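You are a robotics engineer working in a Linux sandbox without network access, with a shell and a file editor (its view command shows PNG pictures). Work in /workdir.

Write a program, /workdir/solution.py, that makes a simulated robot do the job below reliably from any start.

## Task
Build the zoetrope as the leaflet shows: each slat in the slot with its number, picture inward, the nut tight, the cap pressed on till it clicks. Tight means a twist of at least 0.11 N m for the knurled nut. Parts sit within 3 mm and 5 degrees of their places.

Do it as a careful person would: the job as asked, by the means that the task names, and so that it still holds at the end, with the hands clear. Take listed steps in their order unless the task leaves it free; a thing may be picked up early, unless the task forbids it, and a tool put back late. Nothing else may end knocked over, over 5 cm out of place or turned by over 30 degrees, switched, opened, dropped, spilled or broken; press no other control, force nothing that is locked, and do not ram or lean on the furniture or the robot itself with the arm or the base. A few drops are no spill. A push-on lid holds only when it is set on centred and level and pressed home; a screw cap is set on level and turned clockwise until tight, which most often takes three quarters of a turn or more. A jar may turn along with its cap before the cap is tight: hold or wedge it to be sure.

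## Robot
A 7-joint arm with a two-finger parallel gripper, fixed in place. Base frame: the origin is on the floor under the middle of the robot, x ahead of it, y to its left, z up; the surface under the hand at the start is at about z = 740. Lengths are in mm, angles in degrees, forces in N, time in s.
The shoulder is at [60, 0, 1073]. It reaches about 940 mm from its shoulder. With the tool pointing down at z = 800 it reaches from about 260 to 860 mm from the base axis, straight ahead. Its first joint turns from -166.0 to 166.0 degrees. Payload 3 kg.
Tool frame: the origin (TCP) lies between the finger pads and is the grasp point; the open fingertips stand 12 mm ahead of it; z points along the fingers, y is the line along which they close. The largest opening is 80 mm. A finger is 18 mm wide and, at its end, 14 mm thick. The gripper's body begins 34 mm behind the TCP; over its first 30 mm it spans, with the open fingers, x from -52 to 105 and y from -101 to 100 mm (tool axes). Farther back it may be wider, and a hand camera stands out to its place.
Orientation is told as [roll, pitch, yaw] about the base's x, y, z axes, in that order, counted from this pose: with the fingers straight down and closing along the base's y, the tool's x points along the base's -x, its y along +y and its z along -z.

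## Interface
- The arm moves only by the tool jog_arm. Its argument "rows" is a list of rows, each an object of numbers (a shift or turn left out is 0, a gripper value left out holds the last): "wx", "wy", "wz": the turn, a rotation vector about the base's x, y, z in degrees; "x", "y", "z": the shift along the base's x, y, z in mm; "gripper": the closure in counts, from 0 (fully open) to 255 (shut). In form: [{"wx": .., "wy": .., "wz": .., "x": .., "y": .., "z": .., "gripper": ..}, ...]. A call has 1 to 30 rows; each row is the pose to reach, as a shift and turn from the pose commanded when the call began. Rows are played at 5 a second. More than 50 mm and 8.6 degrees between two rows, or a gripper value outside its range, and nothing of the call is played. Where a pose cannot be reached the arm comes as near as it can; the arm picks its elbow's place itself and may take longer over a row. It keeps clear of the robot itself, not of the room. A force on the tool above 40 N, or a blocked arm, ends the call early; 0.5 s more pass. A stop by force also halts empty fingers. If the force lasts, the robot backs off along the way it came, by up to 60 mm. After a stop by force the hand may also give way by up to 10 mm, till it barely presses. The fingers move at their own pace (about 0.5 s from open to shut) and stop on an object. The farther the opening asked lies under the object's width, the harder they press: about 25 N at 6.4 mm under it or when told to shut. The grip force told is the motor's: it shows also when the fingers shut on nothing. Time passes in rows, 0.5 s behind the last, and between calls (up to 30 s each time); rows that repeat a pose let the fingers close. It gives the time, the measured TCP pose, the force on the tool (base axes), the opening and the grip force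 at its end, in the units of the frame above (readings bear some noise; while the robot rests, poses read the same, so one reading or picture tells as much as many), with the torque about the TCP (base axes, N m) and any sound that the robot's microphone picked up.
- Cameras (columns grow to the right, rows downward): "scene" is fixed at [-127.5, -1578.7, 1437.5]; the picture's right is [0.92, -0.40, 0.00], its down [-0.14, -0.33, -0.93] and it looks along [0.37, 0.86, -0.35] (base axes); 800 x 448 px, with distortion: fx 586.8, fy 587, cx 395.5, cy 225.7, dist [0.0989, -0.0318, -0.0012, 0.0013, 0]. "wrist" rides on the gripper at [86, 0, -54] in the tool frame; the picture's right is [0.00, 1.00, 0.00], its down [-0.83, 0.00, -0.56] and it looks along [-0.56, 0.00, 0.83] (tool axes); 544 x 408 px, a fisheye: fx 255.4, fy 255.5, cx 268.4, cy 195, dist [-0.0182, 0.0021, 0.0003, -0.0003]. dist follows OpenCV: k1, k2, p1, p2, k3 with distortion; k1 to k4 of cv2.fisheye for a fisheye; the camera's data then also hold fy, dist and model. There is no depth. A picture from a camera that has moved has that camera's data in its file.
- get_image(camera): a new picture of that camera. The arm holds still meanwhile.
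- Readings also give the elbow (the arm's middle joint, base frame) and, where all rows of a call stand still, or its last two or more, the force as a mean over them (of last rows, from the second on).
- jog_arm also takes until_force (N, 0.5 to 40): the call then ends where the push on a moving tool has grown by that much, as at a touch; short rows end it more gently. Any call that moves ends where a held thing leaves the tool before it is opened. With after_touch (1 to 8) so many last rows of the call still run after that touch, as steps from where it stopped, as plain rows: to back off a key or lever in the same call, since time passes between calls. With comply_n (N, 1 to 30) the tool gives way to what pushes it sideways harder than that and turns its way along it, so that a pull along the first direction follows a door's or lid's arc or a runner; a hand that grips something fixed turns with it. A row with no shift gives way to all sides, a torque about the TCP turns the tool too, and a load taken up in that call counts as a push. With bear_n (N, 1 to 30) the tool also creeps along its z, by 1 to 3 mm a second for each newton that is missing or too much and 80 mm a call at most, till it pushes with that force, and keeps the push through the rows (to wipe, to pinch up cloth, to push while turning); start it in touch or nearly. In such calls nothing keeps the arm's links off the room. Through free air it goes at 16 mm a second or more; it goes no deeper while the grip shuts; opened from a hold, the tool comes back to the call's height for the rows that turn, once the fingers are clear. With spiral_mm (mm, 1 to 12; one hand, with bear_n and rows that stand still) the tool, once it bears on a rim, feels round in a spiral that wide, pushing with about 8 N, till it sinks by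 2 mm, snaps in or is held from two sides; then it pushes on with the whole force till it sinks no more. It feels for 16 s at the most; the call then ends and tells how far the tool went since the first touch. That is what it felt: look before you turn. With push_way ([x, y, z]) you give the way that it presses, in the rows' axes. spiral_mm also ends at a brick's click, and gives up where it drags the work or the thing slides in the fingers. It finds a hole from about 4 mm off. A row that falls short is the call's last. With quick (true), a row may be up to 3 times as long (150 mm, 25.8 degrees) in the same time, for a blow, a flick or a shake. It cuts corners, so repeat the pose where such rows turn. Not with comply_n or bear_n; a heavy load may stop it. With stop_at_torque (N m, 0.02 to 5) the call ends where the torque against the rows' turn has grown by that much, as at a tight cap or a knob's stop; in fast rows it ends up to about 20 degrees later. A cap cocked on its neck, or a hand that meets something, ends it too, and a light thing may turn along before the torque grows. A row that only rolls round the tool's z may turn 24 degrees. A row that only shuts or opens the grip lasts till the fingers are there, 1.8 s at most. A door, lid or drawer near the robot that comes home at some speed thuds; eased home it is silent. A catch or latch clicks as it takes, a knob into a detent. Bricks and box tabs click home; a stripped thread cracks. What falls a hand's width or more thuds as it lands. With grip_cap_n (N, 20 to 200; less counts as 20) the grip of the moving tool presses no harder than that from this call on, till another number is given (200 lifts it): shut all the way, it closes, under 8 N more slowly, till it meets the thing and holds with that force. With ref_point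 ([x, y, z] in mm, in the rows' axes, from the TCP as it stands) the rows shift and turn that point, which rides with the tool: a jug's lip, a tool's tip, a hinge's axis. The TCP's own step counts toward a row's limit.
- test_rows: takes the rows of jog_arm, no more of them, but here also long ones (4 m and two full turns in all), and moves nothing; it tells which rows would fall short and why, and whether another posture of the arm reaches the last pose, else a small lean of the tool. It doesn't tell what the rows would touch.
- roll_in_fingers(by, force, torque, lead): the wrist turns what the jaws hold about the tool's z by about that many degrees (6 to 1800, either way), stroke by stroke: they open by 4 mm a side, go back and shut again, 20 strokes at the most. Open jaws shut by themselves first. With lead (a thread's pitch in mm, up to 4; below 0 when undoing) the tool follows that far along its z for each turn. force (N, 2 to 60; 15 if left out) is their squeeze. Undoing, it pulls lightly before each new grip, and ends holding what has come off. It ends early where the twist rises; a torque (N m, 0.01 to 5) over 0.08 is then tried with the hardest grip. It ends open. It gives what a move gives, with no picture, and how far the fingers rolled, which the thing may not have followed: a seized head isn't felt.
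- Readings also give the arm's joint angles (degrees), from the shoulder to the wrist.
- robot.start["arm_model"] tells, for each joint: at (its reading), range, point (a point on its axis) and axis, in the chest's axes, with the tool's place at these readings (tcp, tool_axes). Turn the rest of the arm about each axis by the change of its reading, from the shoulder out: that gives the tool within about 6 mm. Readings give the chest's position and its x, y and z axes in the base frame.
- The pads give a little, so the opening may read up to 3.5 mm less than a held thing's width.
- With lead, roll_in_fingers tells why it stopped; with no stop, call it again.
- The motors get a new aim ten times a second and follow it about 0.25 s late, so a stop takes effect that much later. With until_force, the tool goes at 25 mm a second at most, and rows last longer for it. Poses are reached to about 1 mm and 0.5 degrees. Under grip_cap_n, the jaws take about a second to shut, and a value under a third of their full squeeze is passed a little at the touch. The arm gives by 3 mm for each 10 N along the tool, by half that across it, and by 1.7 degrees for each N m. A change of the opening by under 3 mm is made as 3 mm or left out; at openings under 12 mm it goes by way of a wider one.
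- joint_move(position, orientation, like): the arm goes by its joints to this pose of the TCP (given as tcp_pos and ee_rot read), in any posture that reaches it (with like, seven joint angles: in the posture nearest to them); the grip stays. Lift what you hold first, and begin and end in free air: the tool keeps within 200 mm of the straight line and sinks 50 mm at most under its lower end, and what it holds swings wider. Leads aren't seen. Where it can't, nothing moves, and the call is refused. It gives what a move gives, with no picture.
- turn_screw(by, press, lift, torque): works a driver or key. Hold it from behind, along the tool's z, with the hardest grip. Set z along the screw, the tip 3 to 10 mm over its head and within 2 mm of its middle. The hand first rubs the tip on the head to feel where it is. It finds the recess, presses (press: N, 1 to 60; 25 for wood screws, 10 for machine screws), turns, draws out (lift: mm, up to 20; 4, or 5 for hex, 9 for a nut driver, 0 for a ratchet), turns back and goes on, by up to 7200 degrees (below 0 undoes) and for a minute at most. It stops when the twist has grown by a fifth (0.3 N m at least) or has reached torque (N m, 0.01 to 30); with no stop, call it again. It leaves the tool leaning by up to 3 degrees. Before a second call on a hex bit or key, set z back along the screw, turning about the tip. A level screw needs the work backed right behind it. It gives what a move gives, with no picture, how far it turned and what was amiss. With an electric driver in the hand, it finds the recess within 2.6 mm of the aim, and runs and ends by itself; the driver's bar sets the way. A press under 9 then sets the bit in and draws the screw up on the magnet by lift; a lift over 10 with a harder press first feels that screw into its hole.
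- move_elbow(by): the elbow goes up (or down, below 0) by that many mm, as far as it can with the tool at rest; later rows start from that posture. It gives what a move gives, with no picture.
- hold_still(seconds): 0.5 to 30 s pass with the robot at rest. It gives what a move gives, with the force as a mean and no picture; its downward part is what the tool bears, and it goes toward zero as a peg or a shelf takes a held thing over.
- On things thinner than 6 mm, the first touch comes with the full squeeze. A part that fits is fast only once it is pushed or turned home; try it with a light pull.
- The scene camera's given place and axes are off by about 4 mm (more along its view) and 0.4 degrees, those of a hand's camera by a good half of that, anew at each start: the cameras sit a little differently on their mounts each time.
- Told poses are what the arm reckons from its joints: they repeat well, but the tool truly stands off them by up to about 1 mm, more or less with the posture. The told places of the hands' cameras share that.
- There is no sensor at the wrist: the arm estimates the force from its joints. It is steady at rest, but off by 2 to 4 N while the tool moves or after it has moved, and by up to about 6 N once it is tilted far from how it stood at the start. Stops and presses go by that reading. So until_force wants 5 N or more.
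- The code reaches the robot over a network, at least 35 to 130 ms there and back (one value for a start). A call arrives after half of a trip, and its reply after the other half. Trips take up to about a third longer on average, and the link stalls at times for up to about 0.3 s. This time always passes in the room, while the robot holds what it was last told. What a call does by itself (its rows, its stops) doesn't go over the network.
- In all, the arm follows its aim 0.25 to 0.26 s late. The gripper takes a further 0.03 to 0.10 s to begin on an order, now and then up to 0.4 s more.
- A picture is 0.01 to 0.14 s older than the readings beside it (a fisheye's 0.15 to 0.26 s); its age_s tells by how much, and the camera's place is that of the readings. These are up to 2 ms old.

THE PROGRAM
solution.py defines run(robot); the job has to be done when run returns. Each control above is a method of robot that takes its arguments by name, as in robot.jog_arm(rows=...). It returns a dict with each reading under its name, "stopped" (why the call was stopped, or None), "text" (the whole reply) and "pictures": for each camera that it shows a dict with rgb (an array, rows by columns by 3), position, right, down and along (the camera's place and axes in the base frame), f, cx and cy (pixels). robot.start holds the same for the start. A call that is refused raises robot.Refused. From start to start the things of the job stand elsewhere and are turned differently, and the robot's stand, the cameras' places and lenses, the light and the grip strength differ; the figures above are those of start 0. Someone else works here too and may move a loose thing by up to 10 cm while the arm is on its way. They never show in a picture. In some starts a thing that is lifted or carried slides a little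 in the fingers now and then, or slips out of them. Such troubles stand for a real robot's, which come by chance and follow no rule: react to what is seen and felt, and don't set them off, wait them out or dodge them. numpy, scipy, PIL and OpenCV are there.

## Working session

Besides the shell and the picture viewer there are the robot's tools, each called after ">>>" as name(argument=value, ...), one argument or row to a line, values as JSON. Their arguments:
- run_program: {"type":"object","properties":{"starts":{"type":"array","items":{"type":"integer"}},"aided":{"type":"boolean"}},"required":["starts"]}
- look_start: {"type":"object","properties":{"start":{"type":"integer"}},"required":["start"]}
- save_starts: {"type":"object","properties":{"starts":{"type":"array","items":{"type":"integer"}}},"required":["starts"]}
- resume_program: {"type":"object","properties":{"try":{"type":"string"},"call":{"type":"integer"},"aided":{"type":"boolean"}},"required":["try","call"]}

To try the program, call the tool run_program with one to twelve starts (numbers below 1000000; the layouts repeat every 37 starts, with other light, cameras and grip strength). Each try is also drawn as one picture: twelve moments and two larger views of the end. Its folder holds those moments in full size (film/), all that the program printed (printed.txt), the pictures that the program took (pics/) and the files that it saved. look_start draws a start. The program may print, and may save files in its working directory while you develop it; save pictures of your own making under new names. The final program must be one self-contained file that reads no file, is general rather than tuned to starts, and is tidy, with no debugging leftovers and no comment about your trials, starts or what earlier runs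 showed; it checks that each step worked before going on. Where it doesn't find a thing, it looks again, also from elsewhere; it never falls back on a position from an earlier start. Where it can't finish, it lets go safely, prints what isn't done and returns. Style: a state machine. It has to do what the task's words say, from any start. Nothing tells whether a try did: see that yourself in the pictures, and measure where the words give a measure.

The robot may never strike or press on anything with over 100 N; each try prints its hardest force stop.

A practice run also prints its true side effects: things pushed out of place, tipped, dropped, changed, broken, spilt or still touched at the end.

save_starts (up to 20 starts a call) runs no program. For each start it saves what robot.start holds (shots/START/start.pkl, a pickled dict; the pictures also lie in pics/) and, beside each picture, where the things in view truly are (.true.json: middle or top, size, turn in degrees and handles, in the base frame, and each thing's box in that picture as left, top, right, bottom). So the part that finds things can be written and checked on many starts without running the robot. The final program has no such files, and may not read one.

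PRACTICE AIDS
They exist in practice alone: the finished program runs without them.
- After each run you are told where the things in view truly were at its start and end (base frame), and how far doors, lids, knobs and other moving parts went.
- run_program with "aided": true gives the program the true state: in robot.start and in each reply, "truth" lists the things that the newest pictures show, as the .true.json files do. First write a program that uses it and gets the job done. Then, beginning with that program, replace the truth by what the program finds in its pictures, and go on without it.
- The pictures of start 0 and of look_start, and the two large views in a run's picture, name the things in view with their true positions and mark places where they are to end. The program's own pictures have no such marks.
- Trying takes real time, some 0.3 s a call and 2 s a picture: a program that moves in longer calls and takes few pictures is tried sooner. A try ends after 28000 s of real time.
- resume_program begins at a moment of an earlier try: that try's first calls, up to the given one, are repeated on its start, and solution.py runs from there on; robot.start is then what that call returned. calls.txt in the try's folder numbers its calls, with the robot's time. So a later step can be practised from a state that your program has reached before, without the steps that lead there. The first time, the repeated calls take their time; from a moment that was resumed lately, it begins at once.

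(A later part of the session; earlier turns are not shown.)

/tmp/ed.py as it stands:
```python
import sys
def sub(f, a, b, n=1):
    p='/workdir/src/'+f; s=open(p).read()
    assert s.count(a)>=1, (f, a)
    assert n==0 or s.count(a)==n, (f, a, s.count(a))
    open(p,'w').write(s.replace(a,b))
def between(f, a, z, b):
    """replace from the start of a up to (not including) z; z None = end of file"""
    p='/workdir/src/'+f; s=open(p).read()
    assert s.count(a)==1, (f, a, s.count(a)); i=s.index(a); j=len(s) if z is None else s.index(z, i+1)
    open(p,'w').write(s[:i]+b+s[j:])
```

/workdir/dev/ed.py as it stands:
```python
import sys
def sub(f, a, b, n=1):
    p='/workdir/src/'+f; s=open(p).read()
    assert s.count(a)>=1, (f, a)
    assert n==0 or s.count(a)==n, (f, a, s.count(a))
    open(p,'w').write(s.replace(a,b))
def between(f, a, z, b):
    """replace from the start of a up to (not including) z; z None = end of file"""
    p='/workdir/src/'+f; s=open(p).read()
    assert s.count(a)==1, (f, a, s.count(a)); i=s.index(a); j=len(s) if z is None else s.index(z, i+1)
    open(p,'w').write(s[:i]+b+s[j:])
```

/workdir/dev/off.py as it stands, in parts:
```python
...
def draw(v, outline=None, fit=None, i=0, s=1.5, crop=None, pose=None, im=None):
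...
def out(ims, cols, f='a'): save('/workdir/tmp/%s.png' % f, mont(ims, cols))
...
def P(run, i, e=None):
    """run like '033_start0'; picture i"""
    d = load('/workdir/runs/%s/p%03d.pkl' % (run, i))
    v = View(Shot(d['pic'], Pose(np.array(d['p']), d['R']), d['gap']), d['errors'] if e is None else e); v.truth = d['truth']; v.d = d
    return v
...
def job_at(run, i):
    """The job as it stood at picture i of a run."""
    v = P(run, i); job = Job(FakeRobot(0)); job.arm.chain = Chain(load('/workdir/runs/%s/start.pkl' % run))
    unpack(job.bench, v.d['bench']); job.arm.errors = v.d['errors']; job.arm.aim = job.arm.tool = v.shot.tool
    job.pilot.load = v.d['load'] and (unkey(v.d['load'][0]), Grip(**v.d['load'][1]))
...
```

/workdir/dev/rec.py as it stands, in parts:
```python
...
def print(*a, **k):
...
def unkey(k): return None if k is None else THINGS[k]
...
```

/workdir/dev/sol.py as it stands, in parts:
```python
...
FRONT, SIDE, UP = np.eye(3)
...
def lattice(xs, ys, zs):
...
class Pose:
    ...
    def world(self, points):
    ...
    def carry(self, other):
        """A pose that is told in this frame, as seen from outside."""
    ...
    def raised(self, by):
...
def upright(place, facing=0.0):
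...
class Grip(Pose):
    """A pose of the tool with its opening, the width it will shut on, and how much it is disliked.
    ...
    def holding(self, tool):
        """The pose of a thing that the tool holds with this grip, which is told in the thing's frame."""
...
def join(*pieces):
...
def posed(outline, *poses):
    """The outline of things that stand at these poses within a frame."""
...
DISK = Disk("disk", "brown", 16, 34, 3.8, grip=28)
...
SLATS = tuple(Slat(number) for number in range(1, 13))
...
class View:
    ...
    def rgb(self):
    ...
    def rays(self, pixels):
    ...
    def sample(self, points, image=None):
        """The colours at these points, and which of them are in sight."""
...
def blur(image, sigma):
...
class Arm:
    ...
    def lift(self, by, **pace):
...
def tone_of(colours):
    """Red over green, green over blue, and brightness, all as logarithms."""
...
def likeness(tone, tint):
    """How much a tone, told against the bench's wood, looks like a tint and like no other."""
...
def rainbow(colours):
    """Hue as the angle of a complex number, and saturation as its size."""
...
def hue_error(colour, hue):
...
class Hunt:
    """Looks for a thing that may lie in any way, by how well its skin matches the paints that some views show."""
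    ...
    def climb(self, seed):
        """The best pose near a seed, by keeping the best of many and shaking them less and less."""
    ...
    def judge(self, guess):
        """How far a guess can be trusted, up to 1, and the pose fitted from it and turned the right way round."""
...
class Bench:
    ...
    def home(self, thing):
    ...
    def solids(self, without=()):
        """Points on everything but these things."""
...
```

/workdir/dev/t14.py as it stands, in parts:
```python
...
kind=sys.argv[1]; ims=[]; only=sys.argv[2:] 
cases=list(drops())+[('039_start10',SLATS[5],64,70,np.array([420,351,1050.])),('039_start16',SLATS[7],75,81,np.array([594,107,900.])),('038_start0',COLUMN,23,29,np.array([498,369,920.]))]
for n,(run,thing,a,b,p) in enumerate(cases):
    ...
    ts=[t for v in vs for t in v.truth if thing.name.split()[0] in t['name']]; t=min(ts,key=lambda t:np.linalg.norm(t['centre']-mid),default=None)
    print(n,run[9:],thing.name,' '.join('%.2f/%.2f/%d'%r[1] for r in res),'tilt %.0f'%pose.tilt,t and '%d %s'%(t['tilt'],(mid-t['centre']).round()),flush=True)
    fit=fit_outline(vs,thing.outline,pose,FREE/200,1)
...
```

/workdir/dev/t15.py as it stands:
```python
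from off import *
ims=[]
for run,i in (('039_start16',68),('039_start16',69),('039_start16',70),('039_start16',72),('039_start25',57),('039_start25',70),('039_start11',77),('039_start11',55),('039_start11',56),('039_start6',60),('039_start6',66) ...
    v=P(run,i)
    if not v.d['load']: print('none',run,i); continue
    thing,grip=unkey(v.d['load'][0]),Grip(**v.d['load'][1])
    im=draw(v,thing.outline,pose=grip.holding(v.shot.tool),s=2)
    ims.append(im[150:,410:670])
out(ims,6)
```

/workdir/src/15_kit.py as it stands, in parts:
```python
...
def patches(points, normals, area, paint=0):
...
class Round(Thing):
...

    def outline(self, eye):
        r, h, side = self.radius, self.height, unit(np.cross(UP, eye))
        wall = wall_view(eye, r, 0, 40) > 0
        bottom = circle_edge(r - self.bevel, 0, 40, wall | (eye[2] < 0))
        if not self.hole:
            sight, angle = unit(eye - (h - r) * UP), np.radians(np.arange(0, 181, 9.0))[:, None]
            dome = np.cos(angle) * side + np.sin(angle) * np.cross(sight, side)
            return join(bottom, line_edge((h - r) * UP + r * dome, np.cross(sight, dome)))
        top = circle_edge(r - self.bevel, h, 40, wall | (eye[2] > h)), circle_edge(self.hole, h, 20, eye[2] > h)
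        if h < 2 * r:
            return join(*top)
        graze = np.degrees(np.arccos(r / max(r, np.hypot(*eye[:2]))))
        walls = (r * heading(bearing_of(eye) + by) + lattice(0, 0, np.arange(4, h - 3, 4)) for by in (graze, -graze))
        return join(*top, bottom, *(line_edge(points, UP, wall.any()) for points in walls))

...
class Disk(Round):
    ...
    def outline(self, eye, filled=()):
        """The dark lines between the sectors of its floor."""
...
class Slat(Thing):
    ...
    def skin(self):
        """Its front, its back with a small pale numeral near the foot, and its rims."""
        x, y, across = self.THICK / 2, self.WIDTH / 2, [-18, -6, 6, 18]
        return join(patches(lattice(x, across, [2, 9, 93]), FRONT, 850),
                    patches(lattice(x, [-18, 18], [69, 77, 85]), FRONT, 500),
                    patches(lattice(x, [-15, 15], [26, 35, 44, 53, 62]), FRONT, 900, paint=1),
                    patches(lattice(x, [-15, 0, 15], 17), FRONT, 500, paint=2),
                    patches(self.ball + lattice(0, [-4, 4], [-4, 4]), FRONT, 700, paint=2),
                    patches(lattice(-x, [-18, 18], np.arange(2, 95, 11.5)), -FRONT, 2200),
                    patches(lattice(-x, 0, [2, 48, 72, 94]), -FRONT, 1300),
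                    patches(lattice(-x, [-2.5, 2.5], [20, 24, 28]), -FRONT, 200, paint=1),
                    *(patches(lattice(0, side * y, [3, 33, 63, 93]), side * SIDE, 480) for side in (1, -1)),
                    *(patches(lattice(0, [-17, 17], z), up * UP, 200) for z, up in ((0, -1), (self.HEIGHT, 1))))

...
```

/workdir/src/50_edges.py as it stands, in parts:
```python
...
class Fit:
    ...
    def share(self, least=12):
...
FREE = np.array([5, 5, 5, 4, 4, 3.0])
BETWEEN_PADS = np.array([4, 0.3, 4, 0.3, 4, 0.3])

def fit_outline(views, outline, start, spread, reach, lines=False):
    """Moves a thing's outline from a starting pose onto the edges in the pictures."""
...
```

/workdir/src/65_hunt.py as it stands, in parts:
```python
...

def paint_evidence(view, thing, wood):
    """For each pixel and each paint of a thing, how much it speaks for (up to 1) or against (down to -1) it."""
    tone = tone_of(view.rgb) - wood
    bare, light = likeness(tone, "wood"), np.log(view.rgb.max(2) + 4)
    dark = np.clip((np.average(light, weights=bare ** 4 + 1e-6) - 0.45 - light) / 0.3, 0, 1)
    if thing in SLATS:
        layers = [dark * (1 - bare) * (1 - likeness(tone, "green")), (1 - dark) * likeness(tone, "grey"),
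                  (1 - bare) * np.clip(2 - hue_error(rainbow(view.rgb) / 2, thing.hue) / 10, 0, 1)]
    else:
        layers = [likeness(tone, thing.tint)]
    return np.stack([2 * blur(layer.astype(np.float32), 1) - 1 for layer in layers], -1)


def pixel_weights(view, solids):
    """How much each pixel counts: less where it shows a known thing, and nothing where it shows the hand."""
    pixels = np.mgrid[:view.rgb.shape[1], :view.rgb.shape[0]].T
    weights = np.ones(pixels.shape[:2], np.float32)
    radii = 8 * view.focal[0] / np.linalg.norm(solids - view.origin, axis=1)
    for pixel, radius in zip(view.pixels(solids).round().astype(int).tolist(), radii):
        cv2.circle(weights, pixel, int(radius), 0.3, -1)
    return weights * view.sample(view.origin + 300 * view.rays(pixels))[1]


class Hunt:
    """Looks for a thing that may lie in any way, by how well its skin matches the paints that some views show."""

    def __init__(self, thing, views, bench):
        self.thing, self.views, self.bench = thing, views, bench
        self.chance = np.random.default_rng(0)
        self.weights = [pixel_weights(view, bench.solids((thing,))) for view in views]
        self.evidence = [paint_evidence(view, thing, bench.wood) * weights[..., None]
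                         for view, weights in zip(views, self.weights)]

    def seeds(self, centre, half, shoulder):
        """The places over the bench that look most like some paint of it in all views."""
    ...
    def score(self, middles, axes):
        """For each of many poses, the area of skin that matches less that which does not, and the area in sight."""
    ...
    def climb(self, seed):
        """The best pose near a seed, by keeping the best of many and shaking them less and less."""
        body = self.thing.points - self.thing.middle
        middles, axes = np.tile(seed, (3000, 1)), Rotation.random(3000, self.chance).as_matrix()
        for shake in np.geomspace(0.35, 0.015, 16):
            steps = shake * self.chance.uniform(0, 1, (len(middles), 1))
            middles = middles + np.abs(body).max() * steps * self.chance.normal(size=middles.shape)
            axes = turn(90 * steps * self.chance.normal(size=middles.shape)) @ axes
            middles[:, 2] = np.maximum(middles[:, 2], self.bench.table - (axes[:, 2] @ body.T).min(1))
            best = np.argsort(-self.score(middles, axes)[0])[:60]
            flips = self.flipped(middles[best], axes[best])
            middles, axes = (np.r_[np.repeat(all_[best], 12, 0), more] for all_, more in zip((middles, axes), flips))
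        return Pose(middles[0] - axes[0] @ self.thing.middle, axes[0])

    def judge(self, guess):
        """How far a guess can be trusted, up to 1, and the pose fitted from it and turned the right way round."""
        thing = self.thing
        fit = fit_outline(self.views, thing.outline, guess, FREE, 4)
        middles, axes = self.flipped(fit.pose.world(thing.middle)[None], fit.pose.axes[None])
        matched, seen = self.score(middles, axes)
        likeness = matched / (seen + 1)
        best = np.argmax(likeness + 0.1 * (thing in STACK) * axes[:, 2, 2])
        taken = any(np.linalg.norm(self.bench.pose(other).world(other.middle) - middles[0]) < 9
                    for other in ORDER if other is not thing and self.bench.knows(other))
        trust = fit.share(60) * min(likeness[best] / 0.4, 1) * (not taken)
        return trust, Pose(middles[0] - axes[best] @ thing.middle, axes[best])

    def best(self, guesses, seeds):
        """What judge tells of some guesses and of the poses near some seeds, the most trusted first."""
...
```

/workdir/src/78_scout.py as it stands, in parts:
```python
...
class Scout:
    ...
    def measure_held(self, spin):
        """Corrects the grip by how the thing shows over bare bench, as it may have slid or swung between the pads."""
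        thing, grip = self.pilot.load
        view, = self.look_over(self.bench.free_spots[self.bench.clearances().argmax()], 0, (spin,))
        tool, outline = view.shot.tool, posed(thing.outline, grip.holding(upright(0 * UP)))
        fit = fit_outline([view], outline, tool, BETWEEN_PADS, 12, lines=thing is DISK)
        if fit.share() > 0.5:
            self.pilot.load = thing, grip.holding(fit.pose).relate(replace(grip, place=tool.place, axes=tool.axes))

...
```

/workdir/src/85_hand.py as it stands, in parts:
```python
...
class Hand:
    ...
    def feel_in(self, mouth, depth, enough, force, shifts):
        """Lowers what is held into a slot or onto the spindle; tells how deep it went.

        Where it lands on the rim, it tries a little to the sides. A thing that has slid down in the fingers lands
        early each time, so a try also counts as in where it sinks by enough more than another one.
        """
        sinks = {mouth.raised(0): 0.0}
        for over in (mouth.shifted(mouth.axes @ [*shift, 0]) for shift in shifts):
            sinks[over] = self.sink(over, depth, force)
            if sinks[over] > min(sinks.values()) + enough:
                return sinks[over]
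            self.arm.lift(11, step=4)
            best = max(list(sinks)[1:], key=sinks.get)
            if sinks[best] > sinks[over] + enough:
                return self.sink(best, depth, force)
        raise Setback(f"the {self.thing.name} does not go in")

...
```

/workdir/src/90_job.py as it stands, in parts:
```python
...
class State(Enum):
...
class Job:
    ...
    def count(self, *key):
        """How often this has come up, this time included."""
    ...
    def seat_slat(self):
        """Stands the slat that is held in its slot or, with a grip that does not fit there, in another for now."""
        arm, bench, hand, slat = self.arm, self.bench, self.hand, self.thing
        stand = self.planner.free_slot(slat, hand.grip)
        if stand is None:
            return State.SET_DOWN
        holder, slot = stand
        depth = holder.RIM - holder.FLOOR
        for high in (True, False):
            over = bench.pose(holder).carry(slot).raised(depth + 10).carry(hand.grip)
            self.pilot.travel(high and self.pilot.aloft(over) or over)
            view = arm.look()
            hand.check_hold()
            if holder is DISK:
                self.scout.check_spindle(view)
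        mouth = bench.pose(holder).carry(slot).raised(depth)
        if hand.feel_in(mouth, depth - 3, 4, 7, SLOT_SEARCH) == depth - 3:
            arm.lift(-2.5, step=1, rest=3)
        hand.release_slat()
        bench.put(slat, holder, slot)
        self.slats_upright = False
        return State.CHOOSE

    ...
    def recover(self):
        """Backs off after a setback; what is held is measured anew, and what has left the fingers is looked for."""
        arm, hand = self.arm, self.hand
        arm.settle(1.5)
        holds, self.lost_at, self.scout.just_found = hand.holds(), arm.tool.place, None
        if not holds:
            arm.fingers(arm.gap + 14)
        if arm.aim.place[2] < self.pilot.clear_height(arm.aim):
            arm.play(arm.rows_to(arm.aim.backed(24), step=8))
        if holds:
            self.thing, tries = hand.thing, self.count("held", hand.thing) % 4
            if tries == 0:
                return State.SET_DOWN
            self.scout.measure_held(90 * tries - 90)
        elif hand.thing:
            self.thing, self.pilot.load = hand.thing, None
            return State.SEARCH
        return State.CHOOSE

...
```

View /workdir/tmp/a.png

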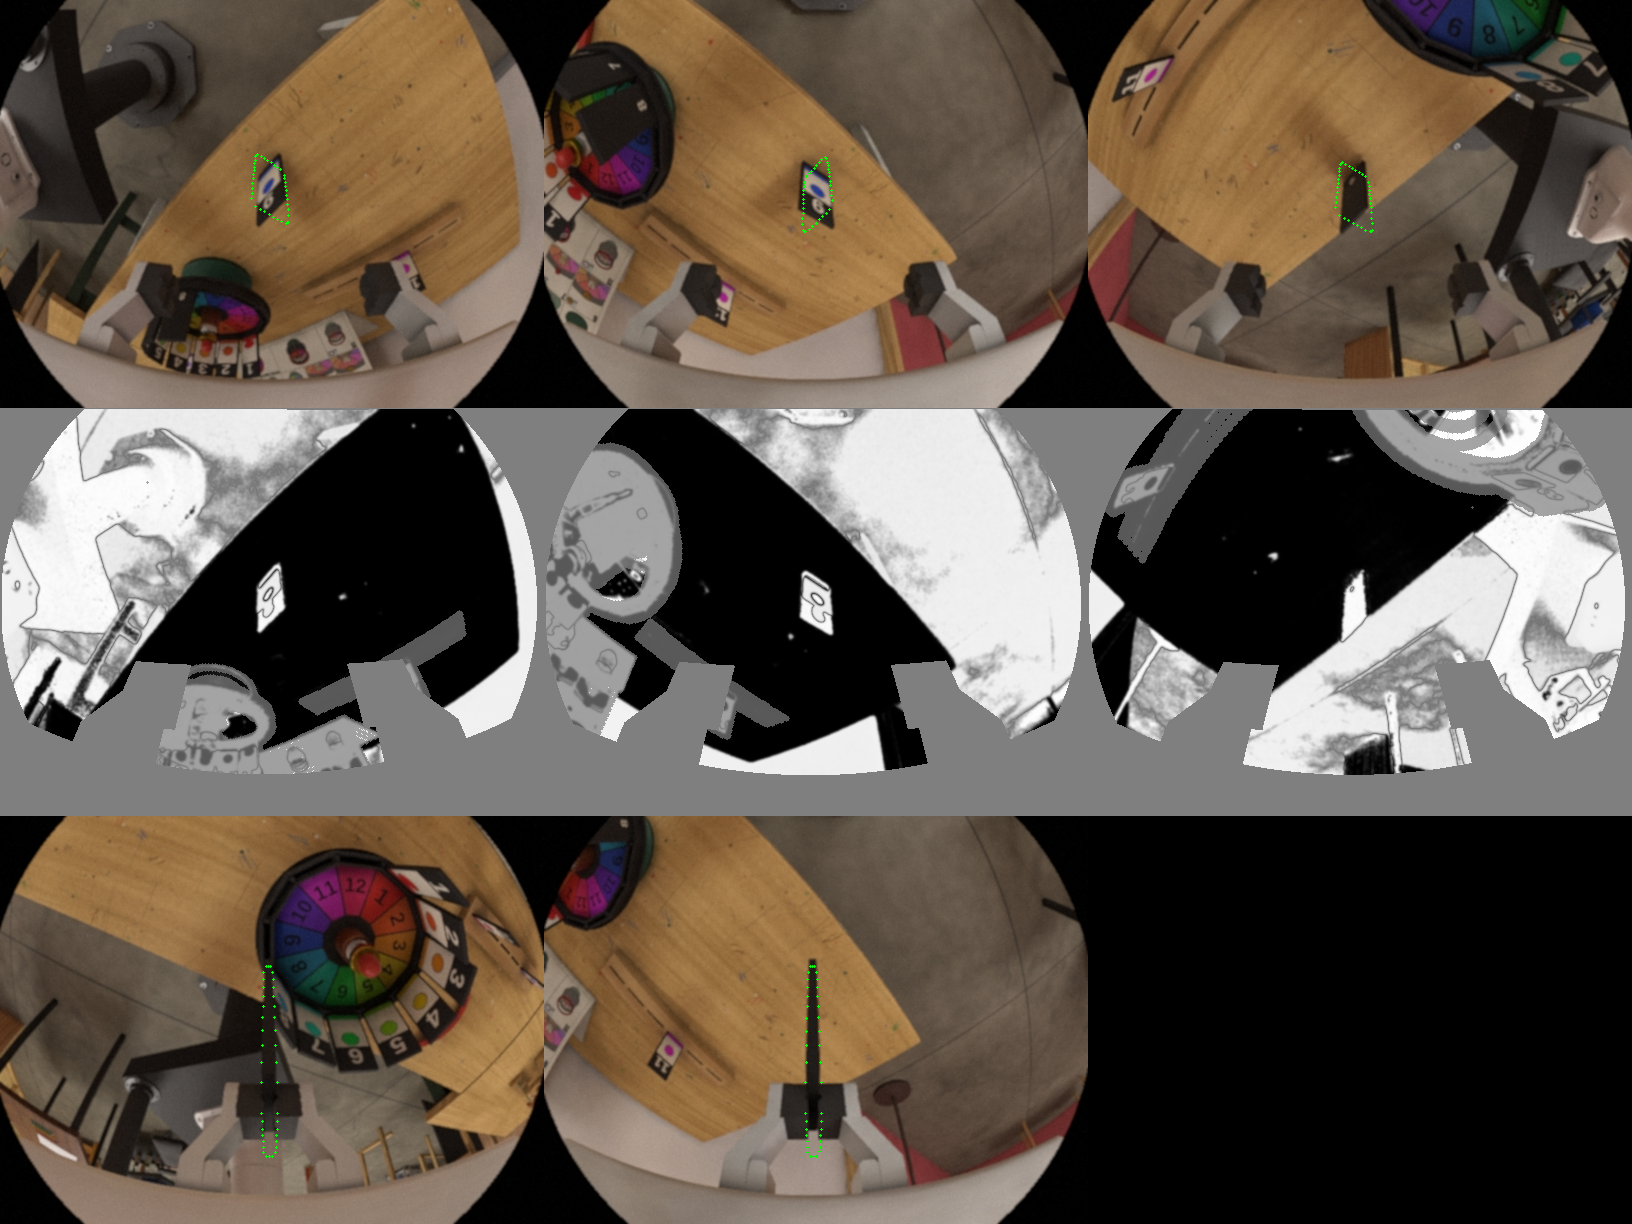

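```bash
cd /workdir/dev && python3 - <<'E'
from ed import *
between('65_hunt.py', "def paint_evidence(", "class Hunt", '''def paint_evidence(view, thing, wood):
    """For each pixel and each paint of a thing, how much it speaks for (up to 1) or against (down to -1) it."""
    tone = tone_of(view.rgb) - wood
    bare, light = likeness(tone, "wood"), np.log(view.rgb.max(2) + 4)
    dark = np.clip((np.average(light, weights=bare ** 4 + 1e-6) - 0.45 - light) / 0.3, 0, 1)
    if thing in SLATS:
        layers = [dark * (1 - bare) * (1 - likeness(tone, "green")), (1 - dark) * likeness(tone, "grey"),
                  (1 - bare) * np.clip(2 - hue_error(rainbow(view.rgb) / 2, thing.hue) / 10, 0, 1)]
    else:
        layers = [likeness(tone, thing.tint)]
    return np.stack([2 * blur(layer.astype(np.float32), 1) - 1 for layer in layers], -1)


def pixel_weights(view, solids, wood):
    """How much each pixel counts: less off the bench or on a known thing, and nothing on the hand."""
    pixels = np.mgrid[:view.rgb.shape[1], :view.rgb.shape[0]].T
    weights = np.full(pixels.shape[:2], 0.15, np.float32)
    bare = (blur(likeness(tone_of(view.rgb) - wood, "wood"), 2) > 0.6).astype(np.uint8)
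    for patch in sorted(cv2.findContours(bare, cv2.RETR_EXTERNAL, cv2.CHAIN_APPROX_SIMPLE)[0], key=cv2.contourArea)[-1:]:
        cv2.fillConvexPoly(weights, cv2.convexHull(patch), 1.0)
    radii = 8 * view.focal[0] / np.linalg.norm(solids - view.origin, axis=1)
    for pixel, radius in zip(view.pixels(solids).round().astype(int).tolist(), radii):
        cv2.circle(weights, pixel, int(radius), 0.3, -1)
    return weights * view.sample(view.origin + 300 * view.rays(pixels))[1]


''')
sub('65_hunt.py', "pixel_weights(view, bench.solids((thing,)))", "pixel_weights(view, bench.solids((thing,)), bench.wood)")
sub('65_hunt.py', "            best = np.argsort(-self.score(middles, axes)[0])[:60]\n", "            strayed = np.linalg.norm(middles - seed, axis=1) > np.abs(body).max() + 10\n            best = np.argsort(1e5 * strayed - self.score(middles, axes)[0])[:60]\n")
sub('50_edges.py', "BETWEEN_PADS = np.array([4, 0.3, 4, 0.3, 4, 0.3])", "BETWEEN_PADS = np.array([8, 0.3, 8, 0.3, 4, 0.3])")
sub('85_hand.py', "self.arm.lift(11, step=4)", "self.arm.lift(15, step=5)")
sub('90_job.py', ".raised(depth + 10).carry(hand.grip)", ".raised(depth + 16).carry(hand.grip)")
s=open('t14.py').read()
s=s.replace("np.array([498,369,920.]))]","np.array([498,369,920.])),('041_start10',SLATS[8],73,77,np.array([65,502,1020.]))]")
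s=s[:s.index("    res=[")]+"""    res=h.best([job.bench.pose(thing),job.bench.home(thing)],h.seeds(p,200,job.arm.chain.shoulder))
    q,pose=res[0]; mid=pose.world(thing.middle)
"""+s[s.index("    ts=["):].replace("' '.join('%.2f/%.2f/%d'%r[1] for r in res)","' '.join('%.2f'%r[0] for r in res[:3])")
open('t14.py','w').write(s)
open('t15.py','w').write('''from off import *
rng=np.random.default_rng(0)
for reach in (12,18,24):
  for run,i in (('041_start10',72),('041_start10',70),('039_start16',72),('039_start16',70)):
    v=P(run,i); thing,grip=unkey(v.d['load'][0]),Grip(**v.d['load'][1]); tool=v.shot.tool
    fit=fit_outline([v],posed(thing.outline,grip.holding(upright(0*UP))),tool,BETWEEN_PADS,reach); pose=grip.holding(fit.pose); mid=pose.world(thing.middle)
    t=min((t for t in v.truth if 'slat' in t['name']),key=lambda t:np.linalg.norm(t['centre']-mid))
    print(reach,run,i,'err',(mid-t['centre'])@tool.axes,'tilt %.1f'%pose.tilt,t['tilt'],'%.2f'%fit.share())
for run in ('041_start1','041_start10','039_start25','039_start6'):
  for i in range(20,50):
    v=P(run,i)
    if not v.d['load'] or unkey(v.d['load'][0]) in SLATS: continue
    thing,grip=unkey(v.d['load'][0]),Grip(**v.d['load'][1]); tool=v.shot.tool; r=[]
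    for d in ([0,0,0],[3,0,-3],[-2,0,-5]):
        fit=fit_outline([v],posed(thing.outline,grip.holding(upright(0*UP))),tool.carry(upright(d)),BETWEEN_PADS,thing.radius/2,thing is DISK); pose=grip.holding(fit.pose)
        r.append('%s %.0f %.2f'%(((pose.place-grip.holding(tool).place)@tool.axes).round(1)[::2],pose.tilt,fit.share()))
    print(thing.name,*r,sep=' | ')
''')
E
cd ..; ./build.sh; cd dev; python3 t15.py & python3 t14.py s > /tmp/s.txt; wait; cat /tmp/s.txt
```

```text
12 041_start10 72 err [-2.27 -0.05 -0.42] tilt 1.9 0 0.96
12 041_start10 70 err [ 2.44  0.26 -7.46] tilt 0.2 0 0.67
12 039_start16 72 err [ 0.35  0.19 -7.19] tilt 4.6 5 0.78
12 039_start16 70 err [1.05 0.12 0.21] tilt 4.0 2 0.79
18 041_start10 72 err [-1.35 -0.06 -2.14] tilt 1.6 0 0.93
18 041_start10 70 err [ 2.33  0.24 -8.07] tilt 0.7 0 0.60
18 039_start16 72 err [-1.86  0.2   0.33] tilt 3.5 5 0.82
18 039_start16 70 err [0.99 0.11 0.3 ] tilt 4.0 2 0.76
24 041_start10 72 err [-0.6  -0.06 -3.29] tilt 1.2 0 0.87
24 041_start10 70 err [ 2.67  0.23 -8.93] tilt 0.7 0 0.59
24 039_start16 72 err [-2.49  0.21  0.56] tilt 3.0 5 0.84
24 039_start16 70 err [1.29 0.09 0.12] tilt 3.8 2 0.66
column | [0.4 0.6] 1 0.87 | [0.4 0.6] 1 0.87 | [ 9.  -6.3] 12 0.35
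bearing | [ 1.9 -1.4] 1 0.67 | [ 2.2 -1.6] 1 0.67 | [ 1.9 -1.4] 1 0.67
disk | [0.3 0.3] 0 1.00 | [ 3.5 -2.5] 0 1.00 | [ 1.6 -0.8] 0 1.00
collar | [ 2.5 -0.7] 1 0.91 | [ 2.6 -0.7] 0 0.91 | [-4.8 -5.4] 0 0.41
nut | [-1.9  1. ] 2 0.76 | [-1.2  0.5] 2 0.74 | [-1.9  1. ] 2 0.76
cap | [-1.9  1.4] 0 0.95 | [-1.9  1.4] 0 0.95 | [-1.9  1.4] 0 0.95
column | [ 0.1 -0.4] 1 0.89 | [ 0.1 -0.4] 1 0.89 | [  9.7 -11.1] 5 0.29
bearing | [-1.3 -0.6] 3 0.93 | [-1.2 -0.7] 3 0.93 | [-1.3 -0.6] 3 0.93
disk | [-0.   0.2] 0 1.00 | [ 3.2 -2.6] 0 1.00 | [ 1.3 -1. ] 0 1.00
collar | [ 0.7 -0.1] 2 0.95 | [ 1.2 -0.4] 2 0.95 | [-0.8 -4.4] 2 0.36
nut | [-2.6  1.4] 1 0.70 | [ 4.4 -3.2] 2 0.57 | [ 0.1 -0.8] 3 0.63
cap | [-0.3 -0.1] 2 0.96 | [-0.3 -0.1] 2 0.95 | [-0.5  0. ] 2 0.91
column | [-0.3 -0.2] 0 0.86 | [-0.3 -0.2] 0 0.86 | [ 10.2 -12.2] 5 0.30
bearing | [ 1.8 -0.9] 0 0.98 | [ 2.2 -1.2] 0 0.96 | [ 2.2 -1.2] 0 0.90
disk | [0.2 0.3] 0 1.00 | [ 3.3 -2.4] 0 1.00 | [ 1.5 -0.9] 0 1.00
collar | [ 0.1 -0. ] 2 0.95 | [ 0.7 -0.3] 2 0.95 | [ 0.3 -0.1] 2 0.95
nut | [-1.9  1.7] 1 0.80 | [-1.4  1.3] 1 0.76 | [-1.8  1.6] 1 0.87
cap | [-2.6  1.6] 0 0.86 | [-2.6  1.6] 0 0.86 | [-2.6  1.6] 0 0.86
column | [-0.4  0.3] 0 0.85 | [-0.4  0.3] 0 0.85 | [ 7.  -8.8] 4 0.27
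bearing | [ 2.2 -1.9] 1 0.91 | [ 2.4 -1.9] 1 0.88 | [ 2.4 -2. ] 1 0.91
disk | [ 0.4 -0.9] 0 1.00 | [ 3.5 -3.7] 0 1.00 | [ 1.6 -2. ] 0 1.00
collar | [ 8.9 -4.4] 13 0.59 | [ 1.1 -1.1] 2 0.91 | [-8.3 -4.6] 3 0.39
nut | [ 2.3 -2. ] 3 0.71 | [ 3.4 -2.6] 3 0.72 | [-6.  -7.7] 1 0.43
cap | [10.3 -6.3] 1 0.61 | [10.3 -6.3] 1 0.61 | [-1.7  0.8] 0 0.86
2 7 slat 7 0.56 0.33 0.26 tilt 1 0 [-0.  0. -1.]
3 7 slat 6 0.39 0.36 0.35 tilt 95 0 [ 21. -10.  18.]
5 12 slat 8 0.61 0.03 0.01 tilt 0 0 [-1. -1. -1.]
6 12 slat 2 0.66 0.33 0.28 tilt 0 0 [-1. -0. -2.]
9 13 slat 5 0.63 -0.01 -0.04 tilt 0 0 [ 1. -1. -3.]
10 13 slat 3 0.87 0.85 -0.19 tilt 94 93 [ 0. -1. -2.]
13 15 slat 2 0.73 0.06 0.01 tilt 0 None
14 15 slat 1 0.68 0.05 -0.27 tilt 2 None
17 17 slat 8 0.86 0.86 0.09 tilt 104 103 [-0. -0. -3.]
18 17 slat 5 0.29 0.08 0.02 tilt 87 0 [-134.   -5.  -38.]
21 18 slat 6 0.70 0.37 0.35 tilt 4 4 [-0.  0. -3.]
22 18 slat 4 0.81 0.29 0.28 tilt 92 90 [-1.  0. -0.]
25 20 slat 8 0.80 0.80 0.44 tilt 82 81 [ 0.  1. -1.]
26 20 slat 2 0.72 0.69 0.15 tilt 92 90 [-2. -1. -2.]
29 22 slat 9 0.66 0.04 0.00 tilt 26 27 [ 0. -2. -1.]
30 22 slat 6 0.68 0.47 0.42 tilt 11 12 [-1. -2. -1.]
33 23 slat 10 0.72 0.45 0.10 tilt 4 4 [ 0. -1. -2.]
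34 23 slat 4 0.68 0.32 0.29 tilt 1 0 [ 1. -0. -3.]
36 26 slat 12 0.34 0.05 -0.05 tilt 92 4 [-4.  4. 13.]
37 26 slat 5 0.81 0.80 0.79 tilt 79 80 [-0. -0. -1.]
40 28 slat 6 0.94 0.45 -0.08 tilt 91 90 [-0.  0. -0.]
41 28 slat 5 0.72 0.38 0.36 tilt 0 0 [-0.  0. -2.]
44 30 slat 12 0.74 0.08 -0.14 tilt 108 107 [ 0. -1. -1.]
45 30 slat 7 0.71 0.38 0.36 tilt 1 1 [-0.  0. -3.]
46 10 slat 6 0.58 0.57 0.30 tilt 91 90 [0. 0. 4.]
47 16 slat 8 0.65 0.55 0.47 tilt 93 93 [-2.  0. -0.]
49 10 slat 9 0.35 0.31 0.29 tilt 110 4 [ 36.  30. -31.]
```

```bash
cd /workdir/dev && cat > t17.py <<'E'
from off import *
run='041_start10'; job=job_at(run,73); vs=[P(run,i) for i in range(73,77)]; thing=SLATS[8]
h=Hunt(thing,vs,job.bench); seeds=h.seeds(np.array([65,502,1020.]),170,job.arm.chain.shoulder); print(np.array(seeds))
pose=upright([59,504,740],52); t,p=h.judge(pose); print(t,p.place,p.facing, h.score(p.world(thing.middle)[None],p.axes[None]))
t0=time.time(); c=h.climb(seeds[0]); print(time.time()-t0,c.place,c.facing,c.tilt,h.score(c.world(thing.middle)[None],c.axes[None]), h.judge(c)[0])
ims=[]
for v,e in zip(vs,h.evidence):
    x,y=v.pixels(p.world(thing.middle)).astype(int)
    ims.append(draw(v,thing.outline,pose=p,s=3)[3*y-150:3*y+150,3*x-150:3*x+150])
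for v,e in zip(vs,h.evidence):
    x,y=v.pixels(p.world(thing.middle)).astype(int)
    ims.append(cv2.resize(((e+1)*127).astype(np.uint8)[y-50:y+50,x-50:x+50],None,fx=3,fy=3))
out(ims,4); print(job.bench.wood)
E
python3 t17.py
```

```text
[[ 65.   506.   805.08]
 [213.   446.   830.08]
 [201.   402.   830.08]
 [ 73.   358.   805.08]
 [  5.   442.   780.08]]
0.39291684031653246 [ 59.22 505.95 738.95] -128.34348529795244 (array([1470.55]), array([6782.57]))
0.7123608589172363 [ 39.06 483.62 866.59] -134.77722023971378 153.9737670013351 (array([1468.01]), array([4715.18])) 0.04870837685555936
[0.3  0.52 4.73]
```

View /workdir/tmp/a.png

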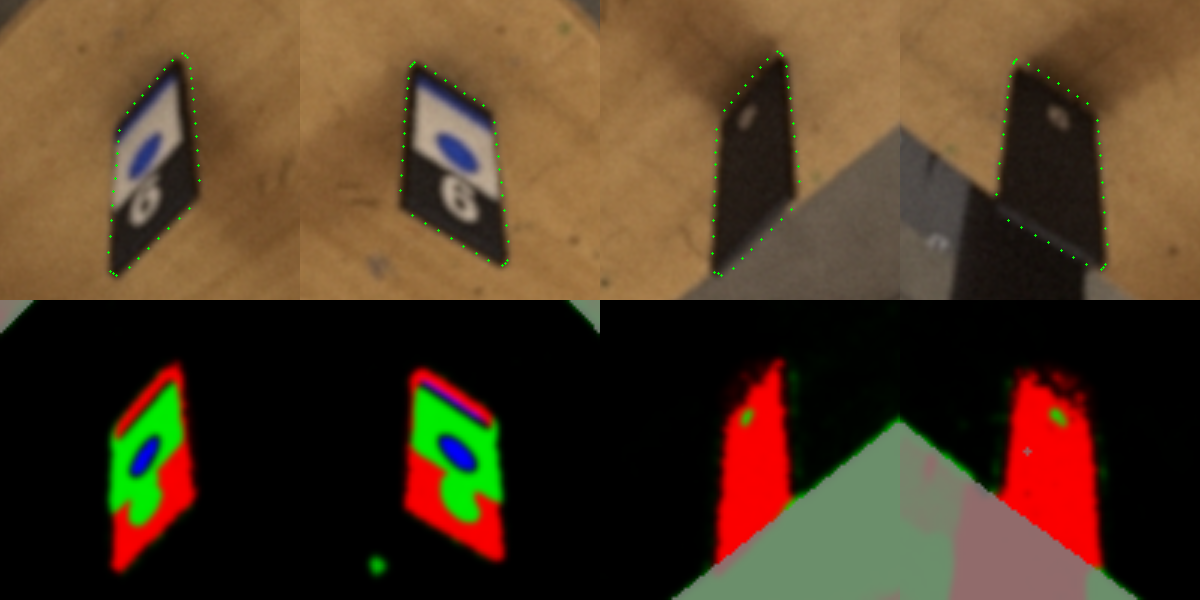

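```bash
cd /workdir/dev && python3 - <<'E'
from ed import *
between('65_hunt.py', "def paint_evidence(", "def pixel_weights", '''def paint_evidence(view, thing, wood):
    """For each pixel and each paint of a thing: 1 where it shows that paint, 0 for another of them, else -1."""
    tone = tone_of(view.rgb) - wood
    bare, light = likeness(tone, "wood"), np.log(view.rgb.max(2) + 4)
    if thing in SLATS:
        shade = np.average(light, weights=bare ** 4 + 1e-6) - light
        dark = np.clip((shade - 0.45 - 0.45 * bare) / 0.3, 0, 1)
        layers = [dark * (1 - likeness(tone, "green")), (1 - dark) * likeness(tone, "grey"),
                  (1 - bare) * np.clip(2 - hue_error(rainbow(view.rgb) / 2, thing.hue) / 10, 0, 1)]
    else:
        layers = [likeness(tone, thing.tint)]
    layers = np.stack([blur(layer.astype(np.float32), 0.7) for layer in layers], -1)
    return layers + np.minimum(layers.sum(-1, keepdims=True), 1) - 1


''')
between('15_kit.py', "        x, y, across = self.THICK / 2", "    def outline(self, eye):\n        \"\"\"The edges of its box", '''        x, y, across = self.THICK / 2, self.WIDTH / 2, [-16, -6, 6, 16]
        return join(patches(lattice(x, across, [4, 10, 92]), FRONT, 850),
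                    patches(lattice(x, [-16, 16], [70, 77, 85]), FRONT, 500),
                    patches(lattice(x, [-14, 14], [26, 35, 44, 53, 61]), FRONT, 900, paint=1),
                    patches(lattice(x, [-14, 0, 14], 17), FRONT, 300, paint=2),
                    patches(self.ball + lattice(0, [-4, 4], [-4, 4]), FRONT, 900, paint=2),
                    patches(lattice(-x, [-16, 16], np.arange(4, 93, 11)), -FRONT, 2200),
                    patches(lattice(-x, 0, [4, 48, 72, 92]), -FRONT, 1200),
                    patches(lattice(-x, [-2, 2], [21, 24, 27]), -FRONT, 300, paint=1),
                    *(patches(lattice(0, side * y, [4, 33, 63, 92]), side * SIDE, 300) for side in (1, -1)),
                    *(patches(lattice(0, [-16, 16], z), up * UP, 130) for z, up in ((0, -1), (self.HEIGHT, 1))))

''')
sub('65_hunt.py', "min(likeness[best] / 0.4, 1)", "min(matches[best] / 0.6, 1)")
sub('65_hunt.py', "likeness = matched / (seen + 1)", "matches = matched / (seen + 1)")
sub('65_hunt.py', "np.argmax(likeness + 0.1", "np.argmax(matches + 0.1")
s=open('t14.py').read()
s=s.replace("'tilt %.0f'%pose.tilt,","'m %.2f'%np.divide(*h.score(mid[None],pose.axes[None]))[0],'tilt %.0f'%pose.tilt,")
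open('t14.py','w').write(s)
E
cd ..; ./build.sh; cd dev; python3 t14.py r > /tmp/r.txt & python3 t14.py s > /tmp/s.txt; wait; cat /tmp/s.txt /tmp/r.txt
```

```text
2 7 slat 7 0.57 0.39 0.35 m 0.48 tilt 1 0 [-0.  0. -1.]
3 7 slat 6 0.29 0.29 0.28 m 0.55 tilt 82 90 [-3. -4. 15.]
5 12 slat 8 0.82 0.35 0.10 m 0.57 tilt 0 0 [-1. -1. -1.]
6 12 slat 2 0.66 0.29 0.26 m 0.70 tilt 0 0 [-1. -0. -2.]
9 13 slat 5 0.83 0.10 0.10 m 0.61 tilt 0 0 [ 1. -1. -3.]
10 13 slat 3 0.88 0.85 0.47 m 0.91 tilt 94 93 [ 0. -1. -2.]
13 15 slat 2 0.73 0.28 0.15 m 0.63 tilt 0 None
14 15 slat 1 0.68 0.18 0.04 m 0.71 tilt 2 None
17 17 slat 8 0.87 0.86 0.07 m 0.86 tilt 104 103 [-0. -0. -3.]
18 17 slat 5 0.65 0.63 0.18 m 0.48 tilt 90 90 [-0. -0. -3.]
21 18 slat 6 0.69 0.47 0.35 m 0.59 tilt 4 4 [-0.  0. -3.]
22 18 slat 4 0.81 0.80 0.34 m 0.87 tilt 91 90 [-1.  0. -0.]
25 20 slat 8 0.80 0.80 0.08 m 0.95 tilt 81 81 [ 0.  1. -1.]
26 20 slat 2 0.69 0.60 0.22 m 0.95 tilt 91 90 [-2. -1. -2.]
29 22 slat 9 0.67 0.67 0.20 m 0.82 tilt 26 27 [ 0. -2. -1.]
30 22 slat 6 0.68 0.65 0.64 m 0.76 tilt 11 12 [-1. -2. -1.]
33 23 slat 10 0.72 0.34 0.32 m 0.66 tilt 4 4 [ 0. -1. -2.]
34 23 slat 4 0.68 0.30 0.25 m 0.61 tilt 1 0 [ 1. -0. -3.]
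36 26 slat 12 0.44 0.10 0.09 m 0.59 tilt 107 4 [-5.  2. 24.]
37 26 slat 5 0.81 0.80 0.80 m 0.94 tilt 79 80 [-0. -0. -1.]
40 28 slat 6 0.94 0.94 0.16 m 0.92 tilt 91 90 [-0.  0. -0.]
41 28 slat 5 0.72 0.26 0.25 m 0.62 tilt 0 0 [-0.  0. -2.]
44 30 slat 12 0.80 0.13 0.13 m 0.61 tilt 108 107 [-0. -0. -2.]
45 30 slat 7 0.64 0.39 0.36 m 0.52 tilt 1 1 [-0.  0. -3.]
46 10 slat 6 0.80 0.80 0.29 m 0.88 tilt 92 90 [-0.  0. -0.]
47 16 slat 8 0.50 0.48 0.42 m 0.93 tilt 94 93 [ 1. -0.  1.]
49 10 slat 9 0.72 0.33 0.32 m 0.62 tilt 1 0 [ 0.  1. -1.]
0 7 cap 0.59 0.32 0.30 m 0.42 tilt 6 None
1 7 nut 0.88 0.41 -0.44 m 0.73 tilt 8 None
4 12 bearing 0.98 0.54 0.38 m 0.83 tilt 5 0 [-1. -1. -1.]
7 13 cap 0.77 0.31 0.30 m 0.47 tilt 9 None
8 13 bearing 0.93 0.72 0.39 m 0.83 tilt 5 0 [ 0. -1. -3.]
11 15 column 0.71 -0.08 -0.44 m 0.58 tilt 2 None
12 15 nut 0.85 0.84 -0.32 m 0.76 tilt 4 None
15 17 column 0.66 -0.06 -0.27 m 0.65 tilt 90 90 [-1. -1. -3.]
16 17 bearing 0.83 0.81 0.69 m 0.84 tilt 5 0 [-1.  0. -4.]
19 18 cap 0.87 0.62 0.32 m 0.67 tilt 179 None
20 18 nut 0.67 -0.00 -0.50 m 0.55 tilt 8 None
23 20 column 0.69 -0.00 -0.14 m 0.61 tilt 2 0 [-0.  1. -0.]
24 20 collar 0.93 0.93 0.16 m 0.82 tilt 3 0 [-1.  1. -3.]
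27 22 cap 0.73 0.72 0.17 m 0.47 tilt 3 None
28 22 bearing 0.98 0.97 0.49 m 0.83 tilt 4 0 [ 1. -3. -1.]
31 23 cap 0.72 0.33 0.32 m 0.47 tilt 5 None
32 23 nut 0.85 0.56 -0.28 m 0.58 tilt 5 None
35 26 cap 0.72 0.31 0.28 m 0.46 tilt 33 None
38 28 column 0.74 -0.02 -0.11 m 0.55 tilt 2 0 [ 0. -0. -0.]
39 28 nut 0.56 -0.22 -0.58 m 0.45 tilt 1 None
42 30 column 0.72 -0.00 -0.11 m 0.59 tilt 2 0 [ 0.  1. -1.]
43 30 nut 0.87 0.86 -0.79 m 0.67 tilt 3 None
48 0 column 0.31 -0.00 -0.14 m 0.56 tilt 90 90 [-1.  1. -7.]
```

```bash
cd /workdir/dev && python3 - <<'E'
from ed import *
between('90_job.py', '            self.thing, tries = hand.thing', '        elif hand.thing:', '''            self.thing, tries = hand.thing, self.count("held", hand.thing)
            if tries % (4 if hand.thing in SLATS else 2) == 0:
                return State.SET_DOWN
            if hand.thing in SLATS:
                self.scout.measure_held(90 * (tries % 4 - 1))
''')
sub('90_job.py', '''"""Backs off after a setback; what is held is measured anew, and what has left the fingers is looked for."""''',
'''"""Backs off after a setback.

        What is still held is tried again, and then set down for a new grip; what has left the fingers is looked for.
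        """''')
sub('78_scout.py', "BETWEEN_PADS, 12, lines=thing is DISK)", "BETWEEN_PADS, 16)")
E
cd ..; ./build.sh dev/rec.py dev/y6.py
```

```text
(no output)
```

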